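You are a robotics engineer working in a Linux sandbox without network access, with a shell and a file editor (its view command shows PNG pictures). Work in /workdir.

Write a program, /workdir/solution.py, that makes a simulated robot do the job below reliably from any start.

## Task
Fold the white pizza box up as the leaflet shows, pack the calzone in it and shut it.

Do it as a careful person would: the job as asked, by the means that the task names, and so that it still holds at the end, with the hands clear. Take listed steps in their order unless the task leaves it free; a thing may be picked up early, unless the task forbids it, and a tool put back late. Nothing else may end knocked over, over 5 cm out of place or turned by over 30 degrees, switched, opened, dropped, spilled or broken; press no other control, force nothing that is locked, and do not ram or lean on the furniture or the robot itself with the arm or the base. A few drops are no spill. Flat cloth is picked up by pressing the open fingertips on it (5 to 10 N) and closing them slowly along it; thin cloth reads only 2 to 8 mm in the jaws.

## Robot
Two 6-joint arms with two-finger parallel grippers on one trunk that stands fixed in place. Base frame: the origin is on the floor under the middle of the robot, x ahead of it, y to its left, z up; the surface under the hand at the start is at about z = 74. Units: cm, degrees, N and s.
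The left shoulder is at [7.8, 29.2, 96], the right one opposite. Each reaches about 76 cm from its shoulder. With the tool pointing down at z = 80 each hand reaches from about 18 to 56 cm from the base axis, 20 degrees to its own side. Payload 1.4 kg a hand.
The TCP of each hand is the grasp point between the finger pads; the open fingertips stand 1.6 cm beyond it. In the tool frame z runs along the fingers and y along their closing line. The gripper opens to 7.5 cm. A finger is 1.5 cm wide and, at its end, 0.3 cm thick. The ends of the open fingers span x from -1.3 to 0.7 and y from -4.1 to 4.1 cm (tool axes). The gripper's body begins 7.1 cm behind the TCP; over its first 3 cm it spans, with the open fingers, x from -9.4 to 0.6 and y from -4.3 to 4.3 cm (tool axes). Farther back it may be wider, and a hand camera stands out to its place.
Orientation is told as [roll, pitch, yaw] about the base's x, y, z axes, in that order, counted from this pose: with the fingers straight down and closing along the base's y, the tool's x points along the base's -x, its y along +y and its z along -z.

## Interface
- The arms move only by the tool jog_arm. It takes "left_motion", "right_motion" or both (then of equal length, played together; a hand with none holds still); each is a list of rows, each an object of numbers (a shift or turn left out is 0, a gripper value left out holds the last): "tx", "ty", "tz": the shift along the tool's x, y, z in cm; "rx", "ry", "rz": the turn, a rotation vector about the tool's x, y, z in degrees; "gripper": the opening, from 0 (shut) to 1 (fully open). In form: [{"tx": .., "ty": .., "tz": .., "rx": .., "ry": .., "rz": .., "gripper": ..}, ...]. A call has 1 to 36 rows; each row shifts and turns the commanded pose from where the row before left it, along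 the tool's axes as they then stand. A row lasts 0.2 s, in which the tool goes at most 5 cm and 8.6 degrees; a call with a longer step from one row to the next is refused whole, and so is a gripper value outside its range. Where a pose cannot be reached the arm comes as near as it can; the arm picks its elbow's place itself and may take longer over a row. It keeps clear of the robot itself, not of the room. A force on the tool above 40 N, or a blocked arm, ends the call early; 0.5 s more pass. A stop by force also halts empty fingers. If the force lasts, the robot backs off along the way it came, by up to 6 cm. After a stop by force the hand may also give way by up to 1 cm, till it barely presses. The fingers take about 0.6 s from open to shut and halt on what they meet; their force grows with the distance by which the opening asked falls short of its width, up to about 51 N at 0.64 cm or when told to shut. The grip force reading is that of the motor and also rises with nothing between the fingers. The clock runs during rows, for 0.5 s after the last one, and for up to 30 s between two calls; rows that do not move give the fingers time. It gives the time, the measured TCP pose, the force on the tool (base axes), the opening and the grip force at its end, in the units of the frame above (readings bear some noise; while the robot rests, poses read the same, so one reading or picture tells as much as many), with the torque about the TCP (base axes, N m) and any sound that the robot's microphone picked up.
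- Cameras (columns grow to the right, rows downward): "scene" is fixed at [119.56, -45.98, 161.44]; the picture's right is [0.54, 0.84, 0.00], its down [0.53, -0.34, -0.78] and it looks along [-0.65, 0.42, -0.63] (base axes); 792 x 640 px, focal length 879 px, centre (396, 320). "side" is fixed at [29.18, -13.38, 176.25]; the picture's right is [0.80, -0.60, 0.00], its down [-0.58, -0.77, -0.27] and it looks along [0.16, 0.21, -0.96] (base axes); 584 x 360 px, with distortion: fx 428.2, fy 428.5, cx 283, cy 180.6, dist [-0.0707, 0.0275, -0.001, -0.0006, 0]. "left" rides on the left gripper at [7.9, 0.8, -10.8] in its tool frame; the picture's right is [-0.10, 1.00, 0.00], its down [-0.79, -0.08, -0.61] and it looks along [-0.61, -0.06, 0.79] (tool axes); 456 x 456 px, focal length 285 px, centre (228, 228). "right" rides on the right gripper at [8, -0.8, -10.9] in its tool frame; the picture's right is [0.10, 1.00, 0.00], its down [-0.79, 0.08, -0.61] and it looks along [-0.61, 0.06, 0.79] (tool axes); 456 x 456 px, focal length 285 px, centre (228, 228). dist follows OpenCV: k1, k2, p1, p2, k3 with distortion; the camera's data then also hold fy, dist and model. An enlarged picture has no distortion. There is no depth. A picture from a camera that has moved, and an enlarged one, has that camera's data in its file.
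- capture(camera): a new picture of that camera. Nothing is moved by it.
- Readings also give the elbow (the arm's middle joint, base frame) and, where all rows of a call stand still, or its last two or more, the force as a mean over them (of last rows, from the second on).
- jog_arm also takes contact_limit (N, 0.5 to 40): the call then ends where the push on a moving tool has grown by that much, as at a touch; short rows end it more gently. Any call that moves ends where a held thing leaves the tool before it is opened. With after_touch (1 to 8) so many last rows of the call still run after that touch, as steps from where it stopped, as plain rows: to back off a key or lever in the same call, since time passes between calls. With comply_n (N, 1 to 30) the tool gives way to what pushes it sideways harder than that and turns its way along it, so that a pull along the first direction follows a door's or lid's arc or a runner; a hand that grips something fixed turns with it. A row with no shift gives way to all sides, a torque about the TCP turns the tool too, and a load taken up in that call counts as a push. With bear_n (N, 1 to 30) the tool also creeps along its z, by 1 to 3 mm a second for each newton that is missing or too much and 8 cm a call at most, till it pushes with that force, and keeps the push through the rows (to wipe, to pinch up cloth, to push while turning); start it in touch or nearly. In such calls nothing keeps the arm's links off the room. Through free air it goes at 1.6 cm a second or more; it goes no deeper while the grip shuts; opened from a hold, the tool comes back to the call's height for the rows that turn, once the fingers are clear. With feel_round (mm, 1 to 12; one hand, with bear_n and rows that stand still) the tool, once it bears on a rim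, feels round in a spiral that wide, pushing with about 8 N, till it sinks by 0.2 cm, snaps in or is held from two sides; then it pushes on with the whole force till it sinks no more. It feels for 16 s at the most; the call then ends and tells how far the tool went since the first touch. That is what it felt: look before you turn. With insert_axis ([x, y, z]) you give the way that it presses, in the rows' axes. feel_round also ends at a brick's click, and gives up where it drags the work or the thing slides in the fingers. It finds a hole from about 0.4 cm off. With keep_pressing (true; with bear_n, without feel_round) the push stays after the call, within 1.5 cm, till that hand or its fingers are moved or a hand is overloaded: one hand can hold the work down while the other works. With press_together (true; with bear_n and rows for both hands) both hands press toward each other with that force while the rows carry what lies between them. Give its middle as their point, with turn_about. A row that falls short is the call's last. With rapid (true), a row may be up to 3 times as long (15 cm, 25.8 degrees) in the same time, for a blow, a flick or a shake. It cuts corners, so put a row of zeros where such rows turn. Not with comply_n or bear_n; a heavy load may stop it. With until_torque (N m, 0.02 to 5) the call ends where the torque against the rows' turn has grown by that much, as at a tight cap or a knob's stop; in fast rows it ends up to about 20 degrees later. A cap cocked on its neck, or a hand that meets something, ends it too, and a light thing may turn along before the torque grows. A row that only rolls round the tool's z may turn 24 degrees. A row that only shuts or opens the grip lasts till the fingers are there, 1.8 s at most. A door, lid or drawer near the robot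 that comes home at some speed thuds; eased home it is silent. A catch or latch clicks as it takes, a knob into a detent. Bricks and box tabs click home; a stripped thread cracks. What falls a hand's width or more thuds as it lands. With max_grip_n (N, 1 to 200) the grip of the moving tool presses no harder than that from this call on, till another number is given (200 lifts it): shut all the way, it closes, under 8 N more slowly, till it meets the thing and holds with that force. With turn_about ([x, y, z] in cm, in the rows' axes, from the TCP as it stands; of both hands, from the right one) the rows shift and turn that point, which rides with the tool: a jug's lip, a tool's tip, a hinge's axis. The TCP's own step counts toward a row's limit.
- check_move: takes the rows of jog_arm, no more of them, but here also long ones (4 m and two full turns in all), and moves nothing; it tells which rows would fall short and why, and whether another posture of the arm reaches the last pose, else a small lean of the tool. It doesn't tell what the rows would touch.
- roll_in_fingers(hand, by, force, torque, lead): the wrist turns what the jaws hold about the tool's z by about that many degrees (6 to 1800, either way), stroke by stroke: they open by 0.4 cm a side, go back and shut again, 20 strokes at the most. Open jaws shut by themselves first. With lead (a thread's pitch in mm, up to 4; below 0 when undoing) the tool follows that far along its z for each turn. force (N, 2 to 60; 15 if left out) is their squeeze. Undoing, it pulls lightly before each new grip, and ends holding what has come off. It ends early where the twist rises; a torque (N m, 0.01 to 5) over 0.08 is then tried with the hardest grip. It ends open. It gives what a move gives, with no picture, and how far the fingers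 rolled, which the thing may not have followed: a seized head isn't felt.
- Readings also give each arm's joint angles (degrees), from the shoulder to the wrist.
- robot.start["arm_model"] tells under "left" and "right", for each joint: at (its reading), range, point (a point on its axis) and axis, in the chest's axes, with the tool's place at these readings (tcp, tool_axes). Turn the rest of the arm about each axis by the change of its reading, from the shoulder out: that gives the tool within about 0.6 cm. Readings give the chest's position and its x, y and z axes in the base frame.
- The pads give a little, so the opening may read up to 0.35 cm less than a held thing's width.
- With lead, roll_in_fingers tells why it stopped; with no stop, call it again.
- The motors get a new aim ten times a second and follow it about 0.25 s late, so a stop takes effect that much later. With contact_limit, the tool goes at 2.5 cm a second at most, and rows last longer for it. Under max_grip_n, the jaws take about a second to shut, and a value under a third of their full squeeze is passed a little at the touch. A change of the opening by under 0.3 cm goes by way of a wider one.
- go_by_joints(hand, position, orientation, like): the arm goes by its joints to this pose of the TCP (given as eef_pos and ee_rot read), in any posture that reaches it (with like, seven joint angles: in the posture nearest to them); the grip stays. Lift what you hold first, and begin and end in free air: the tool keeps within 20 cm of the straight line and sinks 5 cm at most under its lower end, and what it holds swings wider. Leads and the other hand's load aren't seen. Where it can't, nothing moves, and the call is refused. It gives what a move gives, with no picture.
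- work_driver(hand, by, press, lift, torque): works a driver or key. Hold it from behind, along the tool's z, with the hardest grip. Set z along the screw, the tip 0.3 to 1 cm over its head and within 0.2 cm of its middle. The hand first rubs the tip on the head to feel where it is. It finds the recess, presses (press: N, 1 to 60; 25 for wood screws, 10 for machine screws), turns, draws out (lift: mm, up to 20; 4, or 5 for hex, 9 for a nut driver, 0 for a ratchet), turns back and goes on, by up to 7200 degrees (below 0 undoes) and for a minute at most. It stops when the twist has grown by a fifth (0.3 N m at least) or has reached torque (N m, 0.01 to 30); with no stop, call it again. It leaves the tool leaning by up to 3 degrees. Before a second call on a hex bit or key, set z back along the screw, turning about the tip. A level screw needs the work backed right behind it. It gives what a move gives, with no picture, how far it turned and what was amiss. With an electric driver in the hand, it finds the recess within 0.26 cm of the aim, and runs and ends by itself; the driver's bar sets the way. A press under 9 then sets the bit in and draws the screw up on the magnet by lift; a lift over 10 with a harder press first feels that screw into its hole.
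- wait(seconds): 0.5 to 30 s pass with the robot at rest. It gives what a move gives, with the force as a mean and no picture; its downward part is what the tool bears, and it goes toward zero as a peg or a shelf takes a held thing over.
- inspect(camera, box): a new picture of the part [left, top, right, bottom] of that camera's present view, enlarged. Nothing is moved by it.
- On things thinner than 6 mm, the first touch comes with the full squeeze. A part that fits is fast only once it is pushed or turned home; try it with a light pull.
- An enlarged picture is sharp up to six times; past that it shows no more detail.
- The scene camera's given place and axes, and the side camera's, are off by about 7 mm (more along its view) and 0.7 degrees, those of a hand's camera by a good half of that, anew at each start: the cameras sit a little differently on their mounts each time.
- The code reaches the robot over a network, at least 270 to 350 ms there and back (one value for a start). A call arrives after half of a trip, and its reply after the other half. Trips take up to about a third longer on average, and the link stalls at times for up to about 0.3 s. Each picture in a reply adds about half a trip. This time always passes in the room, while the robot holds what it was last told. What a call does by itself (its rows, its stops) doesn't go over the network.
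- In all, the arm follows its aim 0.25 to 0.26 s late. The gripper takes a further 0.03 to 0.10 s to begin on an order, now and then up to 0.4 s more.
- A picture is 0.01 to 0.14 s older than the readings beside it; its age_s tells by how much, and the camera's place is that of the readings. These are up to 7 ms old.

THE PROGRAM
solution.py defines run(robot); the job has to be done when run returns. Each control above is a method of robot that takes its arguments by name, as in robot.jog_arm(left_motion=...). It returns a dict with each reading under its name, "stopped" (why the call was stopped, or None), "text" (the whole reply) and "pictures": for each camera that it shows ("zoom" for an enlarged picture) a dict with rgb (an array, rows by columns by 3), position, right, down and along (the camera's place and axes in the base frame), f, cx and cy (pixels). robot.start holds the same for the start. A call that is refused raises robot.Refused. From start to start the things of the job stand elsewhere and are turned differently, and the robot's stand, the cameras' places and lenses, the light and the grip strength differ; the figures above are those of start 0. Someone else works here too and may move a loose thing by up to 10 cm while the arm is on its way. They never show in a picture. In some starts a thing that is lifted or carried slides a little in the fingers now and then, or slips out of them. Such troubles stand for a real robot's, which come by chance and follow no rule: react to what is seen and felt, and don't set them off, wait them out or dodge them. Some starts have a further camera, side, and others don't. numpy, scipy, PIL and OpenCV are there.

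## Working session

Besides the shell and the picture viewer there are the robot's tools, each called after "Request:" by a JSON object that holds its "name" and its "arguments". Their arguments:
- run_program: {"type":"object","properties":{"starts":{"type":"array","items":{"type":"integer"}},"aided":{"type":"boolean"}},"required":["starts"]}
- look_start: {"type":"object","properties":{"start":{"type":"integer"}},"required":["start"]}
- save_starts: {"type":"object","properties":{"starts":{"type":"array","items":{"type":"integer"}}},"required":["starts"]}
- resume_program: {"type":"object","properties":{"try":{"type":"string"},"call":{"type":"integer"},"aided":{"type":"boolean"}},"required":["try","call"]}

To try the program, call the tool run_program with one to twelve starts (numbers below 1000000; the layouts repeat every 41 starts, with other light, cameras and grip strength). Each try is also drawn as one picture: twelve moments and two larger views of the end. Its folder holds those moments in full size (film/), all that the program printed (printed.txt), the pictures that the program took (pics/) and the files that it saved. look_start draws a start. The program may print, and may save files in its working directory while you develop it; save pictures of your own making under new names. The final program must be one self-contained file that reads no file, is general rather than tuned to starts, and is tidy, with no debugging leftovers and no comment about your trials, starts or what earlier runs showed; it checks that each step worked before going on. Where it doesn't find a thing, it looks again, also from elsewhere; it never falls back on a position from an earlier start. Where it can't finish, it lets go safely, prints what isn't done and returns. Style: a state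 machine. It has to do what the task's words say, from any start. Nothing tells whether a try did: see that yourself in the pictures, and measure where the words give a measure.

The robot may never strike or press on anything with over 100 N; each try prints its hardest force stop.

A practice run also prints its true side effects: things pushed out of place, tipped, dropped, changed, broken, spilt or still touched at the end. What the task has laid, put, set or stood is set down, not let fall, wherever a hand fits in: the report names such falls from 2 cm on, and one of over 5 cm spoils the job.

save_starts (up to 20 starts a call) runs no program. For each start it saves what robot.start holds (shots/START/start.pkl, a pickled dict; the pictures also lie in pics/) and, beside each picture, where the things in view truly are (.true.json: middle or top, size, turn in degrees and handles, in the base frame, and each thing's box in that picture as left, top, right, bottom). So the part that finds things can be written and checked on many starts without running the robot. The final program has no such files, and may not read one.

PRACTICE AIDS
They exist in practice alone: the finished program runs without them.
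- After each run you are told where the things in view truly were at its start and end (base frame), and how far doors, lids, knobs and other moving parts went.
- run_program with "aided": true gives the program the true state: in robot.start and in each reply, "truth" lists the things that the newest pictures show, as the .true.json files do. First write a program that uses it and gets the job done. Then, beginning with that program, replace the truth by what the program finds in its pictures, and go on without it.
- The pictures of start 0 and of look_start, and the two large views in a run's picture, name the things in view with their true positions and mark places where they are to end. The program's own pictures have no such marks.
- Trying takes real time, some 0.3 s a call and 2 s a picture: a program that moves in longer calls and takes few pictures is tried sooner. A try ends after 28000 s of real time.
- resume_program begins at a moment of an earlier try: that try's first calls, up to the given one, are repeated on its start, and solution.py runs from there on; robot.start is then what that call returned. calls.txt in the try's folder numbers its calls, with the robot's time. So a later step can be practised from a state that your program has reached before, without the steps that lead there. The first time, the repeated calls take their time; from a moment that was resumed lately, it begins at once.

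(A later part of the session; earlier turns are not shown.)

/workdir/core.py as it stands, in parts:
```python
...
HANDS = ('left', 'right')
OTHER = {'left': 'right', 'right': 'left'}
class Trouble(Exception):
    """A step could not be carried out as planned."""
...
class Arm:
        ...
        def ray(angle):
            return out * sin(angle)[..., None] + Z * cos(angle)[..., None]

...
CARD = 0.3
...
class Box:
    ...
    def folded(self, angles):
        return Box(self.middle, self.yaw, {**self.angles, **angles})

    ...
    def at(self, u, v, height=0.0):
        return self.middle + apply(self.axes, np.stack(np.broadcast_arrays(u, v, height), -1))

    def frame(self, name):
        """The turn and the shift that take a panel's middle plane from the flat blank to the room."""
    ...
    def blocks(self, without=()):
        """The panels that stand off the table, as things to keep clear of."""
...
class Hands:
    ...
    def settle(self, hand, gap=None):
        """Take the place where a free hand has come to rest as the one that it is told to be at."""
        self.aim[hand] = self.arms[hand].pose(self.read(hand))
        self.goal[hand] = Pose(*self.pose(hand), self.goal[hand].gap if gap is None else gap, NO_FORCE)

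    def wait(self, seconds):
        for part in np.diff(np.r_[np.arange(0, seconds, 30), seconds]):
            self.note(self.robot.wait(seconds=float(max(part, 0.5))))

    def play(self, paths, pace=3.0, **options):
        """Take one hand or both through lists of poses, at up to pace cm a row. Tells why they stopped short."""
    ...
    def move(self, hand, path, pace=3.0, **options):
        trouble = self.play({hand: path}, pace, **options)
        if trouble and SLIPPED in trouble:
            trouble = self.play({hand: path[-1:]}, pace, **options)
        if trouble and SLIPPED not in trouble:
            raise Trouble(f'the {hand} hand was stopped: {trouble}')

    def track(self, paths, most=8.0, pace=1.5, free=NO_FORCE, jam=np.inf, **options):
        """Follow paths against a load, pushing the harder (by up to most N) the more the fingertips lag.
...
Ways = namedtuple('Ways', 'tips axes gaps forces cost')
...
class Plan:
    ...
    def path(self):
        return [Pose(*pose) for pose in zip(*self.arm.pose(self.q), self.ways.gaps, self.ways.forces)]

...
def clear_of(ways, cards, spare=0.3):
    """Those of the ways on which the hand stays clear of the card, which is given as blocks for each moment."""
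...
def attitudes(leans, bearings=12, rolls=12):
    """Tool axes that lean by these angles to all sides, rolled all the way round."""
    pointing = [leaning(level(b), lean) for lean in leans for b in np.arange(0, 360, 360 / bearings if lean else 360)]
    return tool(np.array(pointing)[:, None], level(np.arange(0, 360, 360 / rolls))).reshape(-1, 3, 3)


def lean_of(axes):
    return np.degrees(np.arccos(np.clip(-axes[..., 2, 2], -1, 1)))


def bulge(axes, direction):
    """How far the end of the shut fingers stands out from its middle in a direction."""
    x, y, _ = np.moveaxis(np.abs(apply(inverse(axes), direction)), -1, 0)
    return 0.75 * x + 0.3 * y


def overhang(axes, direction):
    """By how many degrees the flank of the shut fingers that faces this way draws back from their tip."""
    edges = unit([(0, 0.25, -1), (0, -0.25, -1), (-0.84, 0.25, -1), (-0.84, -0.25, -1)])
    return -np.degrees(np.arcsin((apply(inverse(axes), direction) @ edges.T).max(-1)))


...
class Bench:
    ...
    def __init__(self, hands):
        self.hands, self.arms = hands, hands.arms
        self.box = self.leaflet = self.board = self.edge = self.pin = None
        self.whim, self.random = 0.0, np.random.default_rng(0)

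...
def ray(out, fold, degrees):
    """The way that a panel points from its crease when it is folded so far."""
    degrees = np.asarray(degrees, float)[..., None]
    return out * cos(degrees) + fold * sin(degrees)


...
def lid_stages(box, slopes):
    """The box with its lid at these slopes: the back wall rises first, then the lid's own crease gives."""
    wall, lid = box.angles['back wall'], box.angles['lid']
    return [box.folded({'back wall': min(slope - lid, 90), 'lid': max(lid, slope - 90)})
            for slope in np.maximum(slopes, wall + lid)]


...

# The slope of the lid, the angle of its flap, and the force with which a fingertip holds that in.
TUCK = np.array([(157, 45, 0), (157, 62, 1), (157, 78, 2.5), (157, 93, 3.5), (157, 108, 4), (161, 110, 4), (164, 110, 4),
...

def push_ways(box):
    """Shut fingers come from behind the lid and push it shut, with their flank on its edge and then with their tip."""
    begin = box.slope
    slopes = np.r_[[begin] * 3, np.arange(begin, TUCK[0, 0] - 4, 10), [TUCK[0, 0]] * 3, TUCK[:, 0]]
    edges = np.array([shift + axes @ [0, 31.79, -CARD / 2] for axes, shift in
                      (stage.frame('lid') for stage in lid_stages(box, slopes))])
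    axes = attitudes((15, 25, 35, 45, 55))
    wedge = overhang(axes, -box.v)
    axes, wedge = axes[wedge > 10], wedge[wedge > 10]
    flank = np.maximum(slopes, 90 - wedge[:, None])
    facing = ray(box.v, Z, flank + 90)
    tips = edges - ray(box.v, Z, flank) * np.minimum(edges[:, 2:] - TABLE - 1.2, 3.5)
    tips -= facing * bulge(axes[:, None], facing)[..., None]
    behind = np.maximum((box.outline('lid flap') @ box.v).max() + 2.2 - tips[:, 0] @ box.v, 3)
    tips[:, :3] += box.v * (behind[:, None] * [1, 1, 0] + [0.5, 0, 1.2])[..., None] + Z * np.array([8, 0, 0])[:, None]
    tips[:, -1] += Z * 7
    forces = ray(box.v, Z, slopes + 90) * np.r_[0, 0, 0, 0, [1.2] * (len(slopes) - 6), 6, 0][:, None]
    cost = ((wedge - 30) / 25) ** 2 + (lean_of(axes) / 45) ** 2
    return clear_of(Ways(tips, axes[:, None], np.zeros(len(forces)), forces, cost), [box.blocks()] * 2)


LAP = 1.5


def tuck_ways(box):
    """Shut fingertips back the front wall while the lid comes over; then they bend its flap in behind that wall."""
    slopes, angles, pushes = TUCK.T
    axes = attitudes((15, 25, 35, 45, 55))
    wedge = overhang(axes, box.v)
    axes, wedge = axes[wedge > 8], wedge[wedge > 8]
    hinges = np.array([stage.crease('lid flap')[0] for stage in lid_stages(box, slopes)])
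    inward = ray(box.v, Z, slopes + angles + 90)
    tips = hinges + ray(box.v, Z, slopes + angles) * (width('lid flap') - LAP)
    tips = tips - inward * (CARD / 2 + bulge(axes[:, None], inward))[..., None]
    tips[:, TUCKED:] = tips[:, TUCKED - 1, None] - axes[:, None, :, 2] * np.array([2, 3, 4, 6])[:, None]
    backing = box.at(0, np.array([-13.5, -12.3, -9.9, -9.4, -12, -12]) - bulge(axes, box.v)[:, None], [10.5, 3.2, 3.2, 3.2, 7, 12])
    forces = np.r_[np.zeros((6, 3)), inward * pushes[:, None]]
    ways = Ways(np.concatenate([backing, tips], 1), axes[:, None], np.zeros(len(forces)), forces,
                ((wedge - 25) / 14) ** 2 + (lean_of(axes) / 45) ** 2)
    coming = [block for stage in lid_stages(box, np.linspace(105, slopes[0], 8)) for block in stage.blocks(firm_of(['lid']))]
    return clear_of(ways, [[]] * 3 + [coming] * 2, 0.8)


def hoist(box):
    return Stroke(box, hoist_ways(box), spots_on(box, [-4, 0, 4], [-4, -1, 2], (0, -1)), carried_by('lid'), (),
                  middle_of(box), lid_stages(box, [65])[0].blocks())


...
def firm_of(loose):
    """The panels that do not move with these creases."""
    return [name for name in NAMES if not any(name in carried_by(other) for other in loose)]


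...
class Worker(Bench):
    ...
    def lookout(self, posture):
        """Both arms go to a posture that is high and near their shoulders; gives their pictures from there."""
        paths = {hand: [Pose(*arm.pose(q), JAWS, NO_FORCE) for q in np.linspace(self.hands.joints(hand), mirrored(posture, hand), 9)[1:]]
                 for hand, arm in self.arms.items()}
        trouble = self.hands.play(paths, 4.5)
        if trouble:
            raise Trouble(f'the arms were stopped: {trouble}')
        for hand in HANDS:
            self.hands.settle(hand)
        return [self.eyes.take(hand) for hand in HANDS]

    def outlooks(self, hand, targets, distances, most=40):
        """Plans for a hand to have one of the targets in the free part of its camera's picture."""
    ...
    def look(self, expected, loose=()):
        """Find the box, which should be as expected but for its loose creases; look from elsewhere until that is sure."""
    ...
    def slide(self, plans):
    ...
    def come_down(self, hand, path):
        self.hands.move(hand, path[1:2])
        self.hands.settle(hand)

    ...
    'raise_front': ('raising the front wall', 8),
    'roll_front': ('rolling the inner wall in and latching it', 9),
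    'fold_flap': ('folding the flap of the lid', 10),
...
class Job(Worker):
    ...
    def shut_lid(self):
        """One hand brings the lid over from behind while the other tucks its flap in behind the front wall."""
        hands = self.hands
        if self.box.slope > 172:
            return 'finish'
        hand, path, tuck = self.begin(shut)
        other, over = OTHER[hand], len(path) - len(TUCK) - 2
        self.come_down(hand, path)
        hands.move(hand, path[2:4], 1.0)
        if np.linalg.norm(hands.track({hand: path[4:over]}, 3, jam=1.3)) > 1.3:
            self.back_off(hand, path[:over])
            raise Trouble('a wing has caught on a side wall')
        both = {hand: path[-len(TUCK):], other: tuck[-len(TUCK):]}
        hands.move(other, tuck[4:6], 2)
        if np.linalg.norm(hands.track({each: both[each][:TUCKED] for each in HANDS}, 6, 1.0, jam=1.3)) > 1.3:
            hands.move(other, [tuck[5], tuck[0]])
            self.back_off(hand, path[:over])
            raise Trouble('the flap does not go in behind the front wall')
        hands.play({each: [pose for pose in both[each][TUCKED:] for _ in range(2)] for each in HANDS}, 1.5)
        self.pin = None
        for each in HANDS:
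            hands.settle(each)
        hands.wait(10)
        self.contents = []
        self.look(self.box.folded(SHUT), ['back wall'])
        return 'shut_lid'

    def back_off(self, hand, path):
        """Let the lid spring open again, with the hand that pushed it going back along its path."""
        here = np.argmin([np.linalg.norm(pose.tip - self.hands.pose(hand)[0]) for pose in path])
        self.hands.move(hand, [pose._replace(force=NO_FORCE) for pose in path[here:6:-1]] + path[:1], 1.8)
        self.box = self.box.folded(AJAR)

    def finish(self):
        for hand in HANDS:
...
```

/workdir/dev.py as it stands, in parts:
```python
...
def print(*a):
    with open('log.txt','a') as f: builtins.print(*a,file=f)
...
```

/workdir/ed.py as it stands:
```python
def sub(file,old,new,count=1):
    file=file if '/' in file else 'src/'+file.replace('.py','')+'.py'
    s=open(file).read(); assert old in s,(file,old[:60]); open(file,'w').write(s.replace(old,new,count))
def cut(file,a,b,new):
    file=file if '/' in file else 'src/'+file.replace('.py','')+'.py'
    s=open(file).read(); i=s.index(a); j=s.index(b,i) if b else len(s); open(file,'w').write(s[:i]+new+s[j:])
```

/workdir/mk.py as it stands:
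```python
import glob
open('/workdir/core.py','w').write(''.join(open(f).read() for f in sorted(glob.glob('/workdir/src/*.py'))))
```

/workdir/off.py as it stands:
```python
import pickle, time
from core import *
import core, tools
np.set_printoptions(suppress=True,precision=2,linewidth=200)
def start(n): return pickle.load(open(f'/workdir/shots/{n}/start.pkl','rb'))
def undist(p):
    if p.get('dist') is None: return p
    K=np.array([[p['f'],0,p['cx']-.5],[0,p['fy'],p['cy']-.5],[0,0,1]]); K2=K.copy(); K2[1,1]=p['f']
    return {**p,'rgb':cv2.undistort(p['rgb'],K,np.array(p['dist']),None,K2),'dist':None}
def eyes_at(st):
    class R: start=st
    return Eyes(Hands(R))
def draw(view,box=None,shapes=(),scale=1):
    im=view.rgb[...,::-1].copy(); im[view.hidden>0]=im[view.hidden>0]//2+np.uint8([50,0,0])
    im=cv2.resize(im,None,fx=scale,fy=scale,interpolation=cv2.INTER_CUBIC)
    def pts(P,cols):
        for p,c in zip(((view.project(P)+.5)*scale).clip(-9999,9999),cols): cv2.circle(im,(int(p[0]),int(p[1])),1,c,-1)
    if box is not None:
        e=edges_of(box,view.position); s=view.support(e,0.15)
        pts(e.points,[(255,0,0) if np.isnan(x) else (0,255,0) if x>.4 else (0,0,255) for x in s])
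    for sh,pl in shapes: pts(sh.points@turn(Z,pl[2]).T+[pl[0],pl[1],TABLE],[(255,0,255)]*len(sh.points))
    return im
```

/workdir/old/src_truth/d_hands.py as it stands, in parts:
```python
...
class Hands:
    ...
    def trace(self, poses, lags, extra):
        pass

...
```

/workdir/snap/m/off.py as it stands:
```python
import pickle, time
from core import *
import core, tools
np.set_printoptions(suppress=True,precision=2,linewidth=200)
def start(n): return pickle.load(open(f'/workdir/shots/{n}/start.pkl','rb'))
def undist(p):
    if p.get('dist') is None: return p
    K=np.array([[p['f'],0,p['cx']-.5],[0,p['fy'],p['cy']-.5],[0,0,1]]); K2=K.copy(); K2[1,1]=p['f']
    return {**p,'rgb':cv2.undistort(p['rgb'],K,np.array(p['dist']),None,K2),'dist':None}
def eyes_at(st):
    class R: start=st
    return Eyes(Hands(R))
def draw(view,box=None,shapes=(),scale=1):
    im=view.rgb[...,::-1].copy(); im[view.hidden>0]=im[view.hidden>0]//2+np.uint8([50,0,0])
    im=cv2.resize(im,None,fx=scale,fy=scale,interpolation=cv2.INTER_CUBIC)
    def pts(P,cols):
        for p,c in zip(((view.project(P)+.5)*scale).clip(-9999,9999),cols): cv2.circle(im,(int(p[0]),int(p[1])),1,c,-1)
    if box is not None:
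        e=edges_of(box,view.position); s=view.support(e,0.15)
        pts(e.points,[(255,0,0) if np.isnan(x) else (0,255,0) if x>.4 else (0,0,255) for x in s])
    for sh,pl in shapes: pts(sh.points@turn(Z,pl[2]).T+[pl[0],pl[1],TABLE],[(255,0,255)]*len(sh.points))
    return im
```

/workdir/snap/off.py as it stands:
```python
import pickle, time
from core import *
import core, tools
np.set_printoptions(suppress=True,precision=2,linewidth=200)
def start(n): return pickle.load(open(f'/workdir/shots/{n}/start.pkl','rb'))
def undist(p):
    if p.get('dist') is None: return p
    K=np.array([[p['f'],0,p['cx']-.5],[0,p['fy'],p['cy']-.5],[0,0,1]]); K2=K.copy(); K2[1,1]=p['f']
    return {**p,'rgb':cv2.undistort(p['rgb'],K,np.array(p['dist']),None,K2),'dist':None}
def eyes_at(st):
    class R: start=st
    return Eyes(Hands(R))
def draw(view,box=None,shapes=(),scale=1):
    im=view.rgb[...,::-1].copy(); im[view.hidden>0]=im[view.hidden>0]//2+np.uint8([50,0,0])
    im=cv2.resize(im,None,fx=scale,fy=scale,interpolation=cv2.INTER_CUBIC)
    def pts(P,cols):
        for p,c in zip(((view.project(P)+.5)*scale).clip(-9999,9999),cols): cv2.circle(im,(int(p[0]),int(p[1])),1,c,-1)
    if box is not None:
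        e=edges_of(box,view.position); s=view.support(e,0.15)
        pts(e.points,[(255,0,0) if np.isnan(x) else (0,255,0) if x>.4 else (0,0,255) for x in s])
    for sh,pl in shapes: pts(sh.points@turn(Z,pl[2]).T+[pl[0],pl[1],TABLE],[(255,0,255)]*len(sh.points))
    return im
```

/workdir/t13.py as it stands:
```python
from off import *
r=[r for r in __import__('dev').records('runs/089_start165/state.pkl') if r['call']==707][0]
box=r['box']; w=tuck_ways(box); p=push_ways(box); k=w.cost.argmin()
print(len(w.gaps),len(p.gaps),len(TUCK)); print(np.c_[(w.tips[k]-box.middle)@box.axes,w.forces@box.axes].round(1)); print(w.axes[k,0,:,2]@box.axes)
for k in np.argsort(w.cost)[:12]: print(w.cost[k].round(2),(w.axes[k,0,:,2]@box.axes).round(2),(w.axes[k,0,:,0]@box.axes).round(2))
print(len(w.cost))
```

```bash
cd /workdir; cat > tr.sh <<'EOF'
#!/bin/bash
# tr.sh [from]: the newest try's log and trace
d=runs/$(ls runs | tail -1); cut -c1-200 $d/log.txt; tail -n +${1:-18} $d/trace.txt | sed 's/ rot([^)]*)//g; s/ w0.00//g; s/shut_lid //' | cut -c1-170
EOF
chmod +x tr.sh; ./tr.sh
```

```text
#707 t1383 cpu0 SHUT_LID
   aim 1v Ellw+4 Erfe+90 BAD r c0.6 z(0.1 0.6 -0.8) d(-0.1 -0.4 -0.1)
   aim 1v err(0.1 0.3 0.2) Erfe+90 BAD l c0.6 z(-0.1 -0.6 -0.8) d(-0.2 0.1 0.3)
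   look 4v Erlw-7 Erfe+90 Erbe+5 BAD box(40.9 2.5 10.4) fw=90 wt=87 iw=92 bw=85 l=70 lf=46 ls=89 llw=92 lfe=90 lbe=90 rs=89 rlw=97 rbe=90
#782 t1465 cpu3 SHUT_LID
Trouble while shutting the lid: there is no place for the box where the arms reach it
STOPPED
END t1465 cpu159 calls 782 pics 39
747 l goal(-0.0 -3.0 12.1) lag(-0.1 0.1 0.1) f(1 -1 -3) | l60 b(-0.2 -0.6 -0.2) 
749 l goal(-0.0 -3.4 11.2) lag(-0.1 -0.0 -0.0) f(0 -0 -2) | l64 b(-0.2 -0.6 -0.2) 
751 r goal(-0.2 -13.2 11.9) lag(0.1 0.0 0.9) f(0 0 0) | b(-0.2 -0.6 -0.2) 
753 l goal(-0.0 -3.4 11.2) lag(-0.0 0.0 0.0) f(0 -0 -1) r goal(-0.2 -10.2 11.3) lag(0.0 0.3 0.6) f(0 0 0) | lf58 b(-0.2 -0.6 -0.2) 
755 l goal(-0.0 -3.4 11.2) lag(0.0 0.1 -0.0) f(-0 -0 -1) r goal(-0.2 -10.2 11.3) lag(0.0 0.2 0.4) f(-0 0 1) | b(-0.2 -0.6 -0.2) 
757 l goal(-0.0 -3.4 11.2) lag(-0.0 0.0 0.0) f(-0 -0 -1) r goal(-0.2 -9.8 10.5) lag(0.0 0.1 -0.2) f(-0 1 1) | lf64 b(-0.2 -0.6 -0.2) 
759 l goal(-0.0 -3.4 11.2) lag(-0.1 -0.1 0.0) f(-0 0 -1) r goal(-0.2 -9.4 10.0) lag(0.1 -0.3 -0.1) f(-0 3 -0) | bw86 l71 lf70 b(-0.1 -0.3 -0.5) 
761 l goal(-0.0 -3.4 11.2) lag(0.1 -0.2 0.1) f(-0 -0 -1) r goal(-0.2 -9.0 9.6) lag(0.2 -0.5 -0.2) f(0 3 -0) | rbe90 b(-0.2 0.4 -0.9) 
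763 l goal(-0.0 -3.4 11.2) lag(0.0 -0.1 0.1) f(-0 -1 -1) r goal(-0.2 -8.4 9.3) lag(0.1 -0.4 -0.4) f(0 3 1) | l73 lf72 b(-0.1 0.8 -0.8) 
765 l goal(-0.0 -3.4 11.2) lag(0.1 -0.1 0.1) f(-0 -1 -1) r goal(-0.2 -8.4 9.3) lag(0.1 -0.5 -0.3) f(0 3 0) | b(-0.1 0.9 -0.8) 
767 l goal(-0.0 -3.4 11.2) lag(-0.0 0.0 -0.0) f(0 -1 -1) r goal(-0.2 -8.4 9.3) lag(-0.0 -0.4 -0.2) f(0 2 -0) | b(-0.1 1.0 -0.9) 
769 l goal(-0.0 -3.8 10.3) lag(-0.0 0.1 -0.2) f(-0 -1 -1) r goal(-0.2 -8.5 8.0) lag(-0.1 -0.5 -0.3) f(0 1 0) | l77 lf69 b(-0.0 1.3 -0.5) 
771 l goal(-0.0 -3.8 10.3) lag(-0.1 0.1 -0.2) f(0 -1 -1) r goal(-0.2 -8.5 8.0) lag(-0.1 -0.1 -0.1) f(-0 0 0) | lf65 b(-0.0 1.3 -0.5) 
773 l goal(-0.0 -4.0 9.7) lag(0.1 -0.0 0.1) f(-0 -1 -1) r goal(-0.2 -8.7 7.1) lag(-0.1 -0.2 -0.3) f(-0 -0 0) | l79 b(-0.0 1.3 -0.5) 
775 l goal(-0.0 -4.2 8.9) lag(0.0 -0.2 0.0) f(-0 -1 -1) r goal(-0.2 -9.0 6.1) lag(0.0 0.2 0.1) f(-0 -1 -0) | bw88 l81 lf63 b(-0.0 1.3 -0.5) 
777 l goal(-0.0 -4.7 13.1) lag(-0.0 -0.1 0.3) f(0 0 0) r goal(-0.9 -12.3 11.0) lag(0.1 0.1 0.8) f(0 0 0) | bw85 l70 lf46 b(-0.0 1.3 -0.5) 
```

```bash
cd /workdir; cat > e1.py <<'EOF'
from ed import *
cut('g_folds','# The slope of the lid, the angle of its flap','def push_ways','''# The slope of the lid, the force that holds it down, the angle of its flap, and the force that holds that in.
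TUCK = np.array([(158, 1.2, 0, 0), (158, 1.2, 0, 0.5), (158, 1.5, 75, 2), (158, 2, 88, 3), (158, 2.5, 100, 4),
                 (158, 3, 112, 4.5), (161, 3, 112, 4.5), (164, 3, 110, 4.5), (167, 5, 110, 4.5), (171, 6, 110, 4.5),
                 (174, 6, 0, 0), (178, 6, 0, 0), (180, 6, 0, 0), (180, 0, 0, 0)])
BENT, TUCKED = 8, 10


''')
sub('g_folds',"[TUCK[0, 0]] * 3, TUCK[:, 0]]","TUCK[:1, 0], TUCK[:, 0]]")
sub('g_folds',"np.r_[0, 0, 0, 0, [1.2] * (len(slopes) - 6), 6, 0][:, None]","np.r_[0, 0, 0, 0, [1.2] * (len(slopes) - len(TUCK) - 4), TUCK[:, 1]][:, None]")
cut('g_folds','LAP = 1.5','def hoist(box)','''def tuck_ways(box):
    """Shut fingertips back the front wall while the lid comes over; then they are a shoehorn for its flap.

    They move along with the flap's edge, which would stick on their flank rather than slide.
    """
    slopes, _, angles, pushes = TUCK[:BENT].T
    axes = attitudes((15, 25, 35, 45), 12, 18)
    wedge = overhang(axes, box.v)
    axes, wedge = axes[(wedge > 5) & (wedge < 28)], wedge[(wedge > 5) & (wedge < 28)]
    stages = [stage.folded({'lid flap': max(angle, box.angles['lid flap'])}) for stage, angle in zip(lid_stages(box, slopes), angles)]
    edges = np.array([shift + turned @ [0, 36.25, -CARD / 2] for turned, shift in (stage.frame('lid flap') for stage in stages)])
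    tips = edges - Z + box.v * np.tan(np.radians(wedge))[:, None, None]
    tips[:, 0] -= box.v * 1.5
    backing = box.at(0, np.array([-13.5, -12.3, -9.9, -9.4, -11.5]), [10.5, 3.2, 3.2, 3.2, 6.5]) + 0 * tips[:, :1]
    leaving = tips[:, -1:] - axes[:, None, :, 2] * np.array([0, 0, 2, 4, 5, 7])[:, None]
    tips = np.concatenate([backing, tips, leaving], 1) - box.v * bulge(axes, box.v)[:, None, None]
    forces = ray(box.v, Z, 15) * np.r_[[0] * 5, TUCK[:, 3]][:, None]
    cost = ((wedge - 14) / 12) ** 2 + (lean_of(axes) / 45) ** 2 + 4 * (1 - np.abs(axes[..., 1] @ box.v))
    coming = [block for stage in lid_stages(box, np.linspace(105, slopes[0], 8)) for block in stage.blocks(firm_of(['lid']))]
    return clear_of(Ways(tips, axes[:, None], np.zeros(len(forces)), forces, cost), [[]] * 3 + [coming], 0.8)


''')
cut('k_job','        other, over = OTHER[hand]','        self.pin = None\n        for each in HANDS','''        other, over = OTHER[hand], len(path) - len(TUCK)
        self.come_down(hand, path)
        hands.move(hand, path[2:4], 1.0)
        if np.linalg.norm(hands.track({hand: path[4:over]}, 3, jam=1.3)) > 1.3:
            self.back_off(hand, path[:over])
            raise Trouble('a wing has caught on a side wall')
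        both = {hand: path[over:], other: tuck[5:]}
        hands.move(other, tuck[4:6], 2)
        if np.linalg.norm(hands.track({each: both[each][1:TUCKED] for each in HANDS}, 6, 1.0, jam=1.5)) > 1.5:
            self.back_off(hand, path[:over])
            raise Trouble('the flap does not go in behind the front wall')
        hands.play({each: [pose for pose in both[each][TUCKED:] for _ in range(2)] for each in HANDS}, 1.5)
''')
EOF
python3 e1.py; python3 mk.py; python3 t13.py
```

```text
19 33 14
[[  0.  -14.   10.5   0.    0.    0. ]
 [  0.  -12.8   3.2   0.    0.    0. ]
 [  0.  -10.4   3.2   0.    0.    0. ]
 [ -0.   -9.9   3.2   0.    0.    0. ]
 [  0.  -12.    6.5   0.    0.    0. ]
 [  0.  -12.3   8.5   0.    0.    0. ]
 [  0.  -10.8   8.5  -0.    0.5   0.1]
 [  0.   -9.8   7.5  -0.    1.9   0.5]
 [  0.   -9.    6.9  -0.    2.9   0.8]
 [ -0.   -8.1   6.6  -0.    3.9   1. ]
 [  0.   -7.2   6.5  -0.    4.3   1.2]
 [  0.   -7.3   5.6  -0.    4.3   1.2]
 [ -0.   -7.5   4.8  -0.    4.3   1.2]
 [ -0.   -7.5   4.8  -0.    4.3   1.2]
 [ -0.   -7.5   4.8  -0.    4.3   1.2]
 [  0.4  -8.6   6.4   0.    0.    0. ]
 [  0.7  -9.6   8.1   0.    0.    0. ]
 [  0.9 -10.2   8.9   0.    0.    0. ]
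 [  1.3 -11.3  10.5   0.    0.    0. ]]
[-0.19  0.54 -0.82]
1.76 [-0.19  0.54 -0.82] [-0.85  0.33  0.41]
1.88 [ 0.11  0.56 -0.82] [0.89 0.31 0.33]
1.89 [-0.19  0.54 -0.82] [0.95 0.32 0.  ]
2.02 [ 0.11  0.56 -0.82] [-0.93  0.36  0.12]
2.22 [ 0.38  0.43 -0.82] [-0.75  0.66  0.  ]
2.29 [ 0.46  0.53 -0.71] [-0.88  0.34 -0.32]
2.47 [-0.23  0.67 -0.71] [-0.95  0.02  0.32]
2.5 [ 0.46  0.53 -0.71] [0.55 0.45 0.7 ]
2.55 [-0.53  0.46 -0.71] [ 0.77  0.62 -0.17]
2.56 [-0.19  0.54 -0.82] [-0.64  0.56  0.52]
2.57 [ 0.14  0.69 -0.71] [ 0.99 -0.02  0.17]
2.63 [ 0.38  0.43 -0.82] [0.43 0.7  0.57]
24
```

Request:
{"name": "resume_program", "arguments": {"try": "089_start165", "call": 707, "aided": true}}

```text
start 165: the program ran to its end; ended at 1471 s after 78 calls; force stops 0; side effects: none; picture: runs/092_start165/film.png
truly, at the start (base frame, cm): white pizza box middle [46.9, 19.1, 74.1], turned 75.0 degrees; calzone middle [69.1, -7.4, 76.7], turned 170.0 degrees; white pizza box inside top [46.7, 19.2, 74.3], turned 75.0 degrees; white pizza box back wall middle [35.5, 22.2, 74.1], turned to -0.0 degrees (shut 90.0, open 0.0); white pizza box left back ear middle [32.6, 11.3, 74.1], turned to 0.0 degrees (shut 90.0, open 0.0); white pizza box lid middle [24.6, 25.2, 74.1], turned to 0.0 degrees (shut 90.0, open 0.0); white pizza box right back ear middle [38.5, 33.1, 74.1], turned to 0.0 degrees (shut 90.0, open 0.0); white pizza box left lid wing middle [21.5, 15.4, 74.1], turned to 0.0 degrees (shut 90.0, open 0.0); white pizza box left side middle [43.9, 8.2, 74.1], turned to 0.0 degrees (shut 90.0, open 0.0); white pizza box right lid wing middle [26.9, 35.2, 74.1], turned to 0.0 degrees (shut 90.0, open 0.0); white pizza box right side middle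 [49.9, 30.0, 74.1], turned to 0.0 degrees (shut 90.0, open 0.0); white pizza box lid flap middle [14.1, 28.0, 74.1], turned to 0.0 degrees (shut 90.0, open 0.0); white pizza box front wall middle [58.3, 16.0, 74.1], turned to -0.0 degrees (shut 90.0, open 0.0); white pizza box left front ear middle [55.3, 5.1, 74.1], turned to -0.0 degrees (shut 90.0, open 0.0); white pizza box wall top middle [61.2, 15.2, 74.1], turned to -0.0 degrees (shut 90.0, open 0.0); white pizza box right front ear middle [61.2, 26.9, 74.1], turned to -0.0 degrees (shut 90.0, open 0.0)
truly, at the end (base frame, cm): white pizza box middle [40.6, 0.6, 74.1], turned 10.0 degrees; calzone middle [40.8, -0.2, 75.8], turned -80.0 degrees; white pizza box inside top [40.6, 0.8, 74.3], turned 10.0 degrees; white pizza box wall top middle [42.2, -8.1, 79.5], turned to 87.3 degrees (shut 90.0, open 0.0); white pizza box front wall middle [42.2, -8.4, 76.8], turned to 89.5 degrees (shut 90.0, open 0.0); white pizza box inner wall middle [42.1, -7.7, 76.9], turned to 91.9 degrees (shut 90.0, open 0.0); white pizza box lid flap middle [42.0, -7.3, 76.7], turned to 85.9 degrees (shut 90.0, open 0.0); white pizza box left front ear middle [36.5, -9.1, 76.8], turned to 89.6 degrees (shut 90.0, open 0.0); white pizza box back wall middle [39.1, 9.7, 76.8], turned to 88.0 degrees (shut 90.0, open 0.0); white pizza box left back ear middle [33.5, 8.3, 76.8], turned to 89.7 degrees (shut 90.0, open 0.0); white pizza box lid middle [40.5, 1.3, 79.2], turned to 93.9 degrees (shut 90.0, open 0.0); white pizza box right lid wing middle [48.4, 2.4, 77.1], turned to 96.8 degrees (shut 90.0, open 0.0); white pizza box left lid wing middle [32.6, -0.4, 77.1], turned to 92.2 degrees (shut 90.0, open 0.0); white pizza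 box right side middle [49.2, 2.1, 76.8], turned to 89.6 degrees (shut 90.0, open 0.0); white pizza box left side middle [32.1, -0.9, 76.8], turned to 89.6 degrees (shut 90.0, open 0.0); serving board middle [69.1, -7.3, 74.6], turned 80.0 degrees
truly, parts that move: white pizza box back wall turns from 90 (shut) to 0 (open) degrees: -0 at the start, -0 to 90.5 on the way, 88 at the end; white pizza box left back ear turns from 90 (shut) to 0 (open) degrees: 0 at the start, 0 to 90.1 on the way, 89.7 at the end; white pizza box lid turns from 90 (shut) to 0 (open) degrees: 0 at the start, -2.5 to 93.9 on the way, 93.9 at the end; white pizza box right back ear turns from 90 (shut) to 0 (open) degrees: 0 at the start, 0 to 93.1 on the way, 90.4 at the end; white pizza box left lid wing turns from 90 (shut) to 0 (open) degrees: 0 at the start, 0 to 92.2 on the way, 92.2 at the end; white pizza box left side turns from 90 (shut) to 0 (open) degrees: 0 at the start, 0 to 89.6 on the way, 89.6 at the end; white pizza box right lid wing turns from 90 (shut) to 0 (open) degrees: 0 at the start, 0 to 97.2 on the way, 96.8 at the end; white pizza box right side turns from 90 (shut) to 0 (open) degrees: 0 at the start, 0 to 89.6 on the way, 89.6 at the end
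```

```bash
cd /workdir; ./tr.sh
```

```text
#707 t1383 cpu0 SHUT_LID
   aim 1v Ellw+4 Elfe+90 Erfe+90 BAD r c2.0 z(0.1 0.6 -0.8) d(-0.1 -0.3 -0.1)
   aim 4v Elfe+90 Erfe+90 BAD l c0.6 z(0.2 -0.5 -0.8) d(0.0 -0.0 0.2)
   look 5v Erlw-7 Erfe+90 Erbe+4 BAD box(40.7 0.9 10.4) fw=90 wt=87 iw=92 bw=88 l=94 lf=86 ls=90 llw=92 lfe=90 lbe=90 rs=90 rlw=97 rbe=90
#785 t1470 cpu5 SHUT_LID
STOPPED
END t1470 cpu5 calls 785 pics 42
750 l goal(0.1 -2.9 12.2) lag(0.0 0.1 -0.1) f(1 -2 -3) | l60 b(-0.1 -0.4 0.0) 
752 l goal(0.1 -3.5 10.9) lag(-0.0 0.1 -0.2) f(1 -2 -3) | l65 b(-0.1 -0.4 0.0) 
754 r goal(-0.2 -12.5 8.4) lag(0.3 0.2 0.8) f(0 0 0) | b(-0.1 -0.4 0.0) 
756 l goal(0.1 -3.5 10.9) lag(0.0 0.1 -0.1) f(-0 -0 -1) r goal(-0.2 -11.0 8.4) lag(0.2 0.1 0.3) f(0 0 0) | b(-0.1 -0.4 0.0) 
758 l goal(0.1 -3.5 10.9) lag(-0.0 0.1 -0.1) f(0 -0 -1) r goal(-0.2 -10.0 7.4) lag(0.1 0.3 -0.2) f(0 2 1) | lf65 b(-0.1 -0.4 0.3) 
760 l goal(0.1 -3.5 10.9) lag(0.1 -0.1 -0.0) f(0 -1 -2) r goal(-0.2 -9.2 6.9) lag(0.1 -0.0 0.1) f(1 4 0) | bw88 l68 lf82 b(-0.1 -0.4 0.3) 
762 l goal(0.1 -3.5 10.9) lag(0.1 -0.1 -0.1) f(0 -1 -3) r goal(-0.2 -8.3 6.6) lag(0.1 -0.0 0.1) f(1 5 1) | lf95 b(-0.1 -0.4 0.3) 
764 l goal(0.1 -3.5 10.9) lag(0.0 -0.1 -0.1) f(1 -2 -4) r goal(-0.2 -7.4 6.4) lag(0.1 -0.2 0.2) f(1 5 1) | lf108 b(-0.1 -0.4 0.3) 
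766 l goal(0.1 -3.8 10.3) lag(0.0 0.0 -0.4) f(1 -3 -4) r goal(-0.2 -7.5 5.6) lag(0.1 -0.3 -0.0) f(1 4 2) | bw90 lf112 b(-0.1 -0.4 0.3) 
768 l goal(0.1 -4.0 9.6) lag(-0.0 0.1 -0.3) f(1 -3 -6) r goal(-0.2 -7.7 4.7) lag(0.1 -0.4 0.1) f(1 4 2) | l70 b(0.0 -0.4 0.6) 
770 l goal(0.1 -4.2 9.0) lag(-0.1 0.1 -0.1) f(1 -4 -8) r goal(-0.2 -7.7 4.7) lag(0.0 -0.3 0.0) f(0 3 3) | l74 lf118 b(0.0 -0.4 0.3) 
772 l goal(0.1 -4.4 8.1) lag(-0.0 -0.3 0.6) f(1 -4 -9) r goal(-0.2 -7.7 4.7) lag(0.1 -0.2 0.0) f(0 2 3) | bw87 l85 lf123 rbe89 b(0.0 -0.4 0.3) 
774 l goal(0.1 -4.4 8.1) lag(0.0 -0.3 0.6) f(1 -3 -8) r goal(-0.2 -7.7 4.7) lag(0.1 -0.2 0.0) f(0 2 3) | b(0.0 -0.4 0.3) 
776 l goal(0.1 -4.4 8.1) lag(0.1 -0.3 0.6) f(0 -2 -6) r goal(-0.2 -7.7 4.7) lag(0.0 -0.1 -0.1) f(0 1 4) | lf121 b(-0.1 -0.4 0.1) 
778 l goal(0.1 -4.6 13.0) lag(0.0 -0.3 0.1) f(0 0 0) r goal(-0.9 -11.6 10.4) lag(0.3 0.1 0.7) f(0 0 0) | l94 lf86 b(-0.5 -0.1 -1.2) 
```

```bash
cd /workdir; cat > e1.py <<'EOF'
from ed import *
sub('g_folds',"(158, 3, 112, 4.5), (161, 3, 112, 4.5), (164, 3, 110, 4.5), (167, 5, 110, 4.5), (171, 6, 110, 4.5)","(158, 3, 110, 4), (161, 3, 110, 4), (164, 3, 109, 4), (167, 5, 0, 4), (171, 6, 0, 3)")
sub('g_folds',"(158, 2.5, 100, 4)","(158, 2.5, 100, 3.5)")
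sub('g_folds',"np.array([0, 0, 2, 4, 5, 7])","np.array([0, 0.4, 2, 4, 6])")
sub('g_folds',"(180, 6, 0, 0), (180, 0, 0, 0)])","(180, 6, 0, 0)])")
sub('g_folds',"    tips[:, -1] += Z * 7\n","")
sub('g_folds',"4 * (1 - np.abs(axes[..., 1] @ box.v))","2.5 * (axes[..., 0] @ box.v) ** 2")
sub('k_job',"""        self.pin = None
        for each in HANDS:
            hands.settle(each)
        hands.wait(10)
        self.contents = []
        self.look(self.box.folded(SHUT), ['back wall'])""","""        hands.wait(5)
        self.back_off(hand, path[:over])
        hands.wait(10)
        self.contents = []
        self.look(self.box.folded(SHUT), ['back wall', 'lid flap'])""")
sub('k_job',"""        self.box = self.box.folded(AJAR)

""","""        self.hands.settle(hand)
        self.box = self.box.folded(AJAR)

""")
EOF
python3 e1.py; grep -n "pin = None\|self.pin = " src/*.py; grep -n "ROLL_FRONT" -B8 -A6 runs/089_start173/log.txt | cut -c1-170 | head -50; grep roll_front runs/089_start173/trace.txt | sed 's/ rot([^)]*)//g; s/roll_front //' | cut -c1-170 | head -24
```

```text
src/f_work.py:44:        self.box = self.leaflet = self.board = self.edge = self.pin = None
src/f_work.py:192:            pin, self.pin = self.pin, None
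src/f_work.py:194:                self.pin = pin
src/f_work.py:196:                self.pin = None
src/j_work.py:194:            self.pin = pin
src/j_work.py:241:        self.pin = None
117-   goal (46.4 14.0 -28.2) 2s
118-   carry
119-   aim 1v l c0.0 z(-0.0 -0.0 -1.0) d(-0.2 -0.1 -0.0)
120-   look 4v box(46.4 14.4 -28.2) 
121-   aim 1v err(0.1 -0.3 0.0) l c0.0 z(0.0 0.0 -1.0) d(-0.0 -0.3 0.0)
122-   aim 1v err(0.1 -0.4 0.0) r c0.7 z(0.0 0.6 -0.8) d(0.2 -0.4 0.0)
123-   look 4v Efw-5 Eiw+8 box(46.5 14.3 -28.1) fw=49
124-#638 t1244 cpu58 RAISE_FRONT
125:#638 t1244 cpu58 ROLL_FRONT
126-   aim 1v Efw-4 Eiw+8 l c0.9 z(0.2 -0.3 -0.9) d(-0.0 0.1 0.0)
127-   aim 1v err(0.3 0.0 -0.0) Eiw+8 r c0.2 z(0.4 0.4 -0.8) d(0.5 0.5 0.4)
128-   look 4v Eiw+4 box(46.5 14.4 -28.0) fw=52 wt=5 iw=37
129-#683 t1298 cpu61 SQUARE_SIDES
130-#683 t1298 cpu61 RAISE_FRONT
131:#683 t1298 cpu61 ROLL_FRONT
132-   aim 1v l c1.0 z(0.2 -0.3 -0.9) d(-0.2 -0.2 0.0)
133-   aim 1v err(0.3 -0.0 0.2) r c0.3 z(0.4 0.4 -0.8) d(0.3 -0.0 0.0)
134-   look 4v Eiw+4 box(46.6 14.5 -27.6) fw=52 iw=57
135-#737 t1366 cpu64 SQUARE_SIDES
136-#737 t1366 cpu64 RAISE_FRONT
137:#737 t1366 cpu64 ROLL_FRONT
138-   aim 1v l c0.9 z(0.2 -0.3 -0.9) d(-0.2 -0.0 0.0)
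139-   aim 1v r c0.3 z(0.4 0.4 -0.8) d(0.1 -0.2 0.0)
140-   look 4v box(46.6 14.5 -27.5) fw=52
141-#783 t1428 cpu67 SQUARE_SIDES
142-#783 t1428 cpu67 RAISE_FRONT
143:#783 t1428 cpu67 ROLL_FRONT
144-   aim 1v l c1.0 z(0.2 -0.3 -0.9) d(-0.1 -0.1 0.0)
145-   aim 1v r c0.3 z(0.4 0.4 -0.8) d(0.1 -0.1 -0.0)
146-   look 4v box(46.6 14.5 -27.3) fw=52
147-STOPPED
148-END t1489 cpu70 calls 829 pics 318
642 l goal(0.0 5.0 3.5) lag(-0.4 -0.2 -0.5) f(0 0 0) w0.00 | fw49 wt1 lfe88 lbe93 rs87 rfe89 rbe94 b(-0.1 0.0 0.1) 
644 l goal(0.0 5.0 0.5) lag(0.3 -0.0 0.5) f(0 0 -16) w0.00 | b(-0.1 0.0 0.1) 
648 r goal(5.0 -17.7 8.3) lag(0.2 0.2 0.0) f(0 0 0) w4.03 | b(-0.3 -0.2 0.0) 
650 r goal(5.0 -15.5 6.6) lag(-0.2 -0.0 -0.1) f(0 0 0) w4.03 | fw55 iw26 b(-0.3 -0.2 0.0) 
652 r goal(5.0 -10.9 6.9) lag(-0.2 -0.4 -0.4) f(0 1 0) w4.03 | fw87 iw28 b(-0.3 -0.2 0.0) 
654 r goal(5.0 -10.9 6.9) lag(-0.2 -0.4 -0.4) f(-0 1 0) w4.03 | b(-0.3 -0.2 0.0) 
656 r goal(5.0 -10.9 6.9) lag(-0.2 -0.3 -0.5) f(-1 0 0) w4.03 | b(-0.3 -0.2 0.0) 
658 r goal(5.0 -8.9 6.7) lag(-0.1 0.3 -0.0) f(-1 0 -0) w4.03 | fw90 wt8 iw40 lfe90 b(-0.3 -0.2 0.0) 
660 r goal(5.0 -7.5 5.7) lag(-0.3 -0.4 -0.9) f(0 3 -1) w4.03 | wt13 iw52 rfe94 b(-0.3 -0.2 0.0) 
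662 r goal(5.0 -7.5 5.7) lag(-0.3 -0.4 -0.9) f(1 3 -3) w4.03 | b(-0.3 -0.2 0.0) 
664 r goal(5.0 -7.5 5.7) lag(-0.4 -0.4 -0.8) f(1 3 -4) w4.07 | b(-0.3 -0.2 0.0) 
666 r goal(5.0 -7.5 4.7) lag(-0.3 -0.6 -1.7) f(0 3 -3) w4.07 | wt15 iw55 lfe95 rfe99 b(-0.3 -0.2 0.0) 
668 r goal(5.0 -7.5 4.7) lag(-0.7 -0.5 -1.7) f(1 3 -6) w4.07 | rfe101 b(-0.3 -0.2 0.0) 
670 r goal(5.0 -7.5 4.7) lag(-0.8 -0.5 -1.7) f(2 3 -9) w4.07 | lfe97 b(-0.3 -0.2 0.0) 
672 r goal(5.0 -7.7 3.9) lag(-0.8 -0.7 -2.3) f(0 3 -3) w3.40 | iw63 lfe100 rfe106 b(-0.3 -0.2 0.0) 
674 r goal(5.0 -7.7 3.9) lag(-0.8 -0.7 -2.1) f(1 3 -7) w3.40 | b(-0.3 -0.2 0.0) 
676 r goal(5.0 -7.7 3.9) lag(-1.1 -0.5 -2.0) f(1 3 -10) w3.40 | b(-0.3 -0.2 0.0) 
678 r goal(6.0 -7.2 13.6) lag(-0.1 -0.1 0.6) f(0 0 0) w5.40 | fw52 wt5 iw37 lfe88 rfe89 b(-0.3 -0.2 0.0) 
688 l goal(0.0 5.0 3.5) lag(-0.2 -0.2 -0.6) f(0 0 0) w0.00 | b(-0.0 0.2 0.0) 
690 l goal(0.0 5.0 0.5) lag(0.3 -0.1 0.5) f(0 0 -16) w0.00 | b(-0.0 0.2 0.0) 
694 r goal(5.0 -16.8 9.0) lag(0.1 0.0 0.1) f(0 0 0) w4.11 | b(-0.3 -0.1 -0.2) 
696 r goal(5.0 -14.7 6.9) lag(-0.1 0.1 0.1) f(0 0 0) w4.11 | b(-0.3 -0.1 -0.2) 
698 r goal(5.0 -10.8 6.9) lag(-0.0 -0.2 -0.1) f(0 1 0) w4.11 | fw82 b(-0.3 -0.1 -0.2) 
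700 r goal(5.0 -8.8 6.7) lag(0.1 -0.5 -0.4) f(-0 2 0) w4.11 | fw90 wt7 iw43 lfe90 b(-0.3 -0.1 -0.2) 
```

```bash
cd /workdir; sed -n '668,678p' runs/089_start173/calls.txt | cut -c1-150; ls runs/089_start173/pics | wc -l; ls runs/089_start173/pics | sed -n '400,404p'; python3 - <<'EOF'
import re
n=0
for l in open('/workdir/runs/089_start173/calls.txt'):
    if 'capture' in l or 'inspect' in l:
        n+=1
        if 655<int(l.split()[0].strip('.:'))<680: print(n,l[:60].strip())
EOF
grep roll_front runs/089_start173/trace.txt | sed 's/ rot([^)]*)//g; s/roll_front //' | cut -c1-150 | sed -n 25,62p
```

```text
668 1285.5 s capture
669 1286.7 s jog_arm
670 1287.1 s capture
671 1288.5 s jog_arm
672 1288.9 s capture
673 1290.2 s jog_arm
674 1290.5 s capture
675 1291.8 s jog_arm
676 1292.1 s capture
677 1295.0 s jog_arm
678 1295.3 s capture
644
637_zoom.png
638_zoom.json
638_zoom.png
641_left.json
641_left.png
227 656 1275.1 s capture
228 658 1277.0 s capture
229 660 1278.8 s capture
230 662 1280.4 s capture
231 664 1282.0 s capture
232 666 1283.8 s capture
233 668 1285.5 s capture
234 670 1287.1 s capture
235 672 1288.9 s capture
236 674 1290.5 s capture
237 676 1292.1 s capture
238 678 1295.3 s capture
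702 r goal(5.0 -8.8 6.7) lag(-0.0 -0.5 -0.4) f(-0 1 0) w4.11 | b(-0.3 -0.1 -0.2) 
704 r goal(5.0 -8.8 6.7) lag(-0.1 -0.4 -0.3) f(-0 0 0) w4.11 | b(-0.3 -0.1 -0.2) 
706 r goal(5.0 -7.5 5.7) lag(0.1 -0.3 -0.5) f(0 3 -1) w4.11 | wt12 iw57 lfe93 rfe95 b(-0.3 -0.1 0.1) 
708 r goal(5.0 -7.5 4.7) lag(0.0 -0.4 -1.0) f(0 3 -3) w4.03 | iw67 lfe95 rfe98 b(-0.3 -0.1 0.2) 
710 r goal(5.0 -7.5 4.7) lag(-0.2 -0.3 -1.0) f(1 3 -5) w4.03 | b(-0.3 -0.1 0.2) 
712 r goal(5.0 -7.5 4.7) lag(-0.3 -0.2 -0.9) f(2 3 -7) w4.03 | b(-0.3 -0.1 0.2) 
714 r goal(5.0 -7.7 3.9) lag(0.0 -0.4 -1.5) f(0 3 -3) w3.40 | wt15 iw75 lfe100 rfe105 b(-0.3 -0.1 0.2) 
716 r goal(5.0 -7.7 3.9) lag(-0.3 -0.3 -1.4) f(2 3 -6) w3.40 | b(-0.3 -0.1 0.2) 
718 r goal(5.0 -7.7 3.9) lag(-0.3 -0.2 -1.3) f(3 3 -9) w3.40 | b(-0.3 -0.1 0.2) 
720 r goal(5.0 -8.0 3.1) lag(-0.2 -0.5 -2.0) f(0 3 -3) w2.70 | iw85 rs85 rfe107 b(-0.3 -0.1 0.2) 
722 r goal(5.0 -8.0 3.1) lag(-0.3 -0.4 -2.0) f(1 3 -7) w2.63 | wt13 iw89 lfe102 b(-0.3 -0.1 0.2) 
724 r goal(5.0 -8.0 3.1) lag(-0.4 -0.3 -1.9) f(3 3 -10) w2.59 | b(-0.3 -0.1 0.2) 
726 r goal(5.0 -8.4 2.5) lag(-0.4 -0.8 -2.7) f(0 3 -3) w2.18 | wt11 iw94 b(-0.3 -0.1 0.2) 
728 r goal(5.0 -8.4 2.5) lag(-0.4 -0.5 -2.6) f(2 3 -8) w2.04 | iw98 b(-0.3 -0.1 0.5) 
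730 r goal(5.0 -8.4 2.5) lag(-0.4 -0.5 -2.6) f(3 3 -11) w1.92 | iw99 lfe99 b(-0.2 -0.0 0.5) 
732 r goal(5.3 -7.9 12.8) lag(-0.1 0.2 0.7) f(0 0 0) w3.89 | fw52 wt5 iw57 lfe88 rs87 rfe89 b(-0.2 -0.0 0.5) 
742 l goal(-0.0 5.0 3.5) lag(-0.1 -0.0 -0.2) f(0 0 0) w0.00 | b(-0.0 0.0 0.1) 
744 l goal(-0.0 5.0 0.5) lag(0.2 -0.1 0.5) f(0 0 -16) w0.00 | b(-0.0 0.0 0.1) 
748 r goal(5.0 -15.6 9.6) lag(0.2 -0.2 -0.1) f(0 0 0) w4.11 | b(-0.1 0.1 -0.0) 
750 r goal(5.0 -13.6 6.6) lag(-0.2 0.3 0.1) f(0 0 0) w4.11 | b(-0.1 0.1 -0.0) 
752 r goal(5.0 -10.9 6.9) lag(-0.2 -0.2 -0.2) f(0 1 0) w4.11 | fw71 b(-0.1 0.1 -0.0) 
754 r goal(5.0 -8.9 6.7) lag(-0.0 -0.4 -0.4) f(-1 1 0) w4.11 | fw78 iw64 b(-0.1 0.1 -0.0) 
756 r goal(5.0 -8.9 6.7) lag(-0.0 -0.4 -0.5) f(-1 1 0) w4.11 | b(-0.1 0.1 -0.0) 
758 r goal(5.0 -8.9 6.7) lag(-0.0 -0.4 -0.4) f(-1 1 -0) w4.11 | iw66 b(-0.1 0.1 -0.0) 
760 r goal(5.0 -7.5 5.7) lag(0.0 -0.7 -1.1) f(0 3 -1) w4.11 | fw90 wt7 iw61 lfe91 b(-0.1 0.1 -0.0) 
762 r goal(5.0 -7.5 5.7) lag(-0.3 -0.5 -1.0) f(2 3 -4) w4.11 | b(-0.1 0.1 -0.0) 
764 r goal(5.0 -7.5 5.7) lag(-0.3 -0.5 -1.0) f(2 3 -6) w4.07 | b(-0.1 0.1 -0.0) 
766 r goal(5.0 -7.5 4.7) lag(-0.1 -0.8 -1.9) f(0 3 -3) w4.00 | wt9 rfe92 b(-0.1 0.1 -0.0) 
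768 r goal(5.0 -7.5 4.7) lag(-0.3 -0.6 -1.8) f(2 3 -7) w4.00 | b(-0.1 0.1 -0.0) 
770 r goal(5.0 -7.5 4.7) lag(-0.5 -0.5 -1.7) f(3 3 -10) w3.96 | iw63 b(-0.1 0.1 -0.0) 
772 r goal(5.0 -7.7 3.9) lag(-0.4 -0.7 -2.2) f(0 3 -3) w3.51 | iw71 b(-0.1 0.1 -0.0) 
774 r goal(5.0 -7.7 3.9) lag(-0.7 -0.6 -2.1) f(1 3 -7) w3.48 | b(-0.1 0.1 -0.0) 
776 r goal(5.0 -7.7 3.9) lag(-0.8 -0.6 -2.0) f(2 3 -10) w3.48 | b(-0.1 0.1 -0.0) 
778 r goal(5.8 -7.1 13.6) lag(-0.1 0.3 0.9) f(0 0 0) w5.48 | fw52 wt4 iw57 lfe88 rfe89 b(-0.1 0.1 -0.0) 
788 l goal(0.0 5.0 3.5) lag(-0.2 -0.2 -0.6) f(0 0 0) w0.00 | b(-0.1 0.1 0.3) 
790 l goal(0.0 5.0 0.5) lag(0.3 -0.2 0.5) f(0 0 -16) w0.00 | b(-0.1 0.1 0.3) 
794 r goal(5.0 -15.8 9.5) lag(0.1 0.0 0.1) f(0 0 0) w4.07 | b(-0.2 -0.1 -0.1) 
796 r goal(5.0 -13.7 6.7) lag(-0.1 0.2 0.2) f(0 0 0) w4.07 | b(-0.2 -0.1 -0.1) 
```

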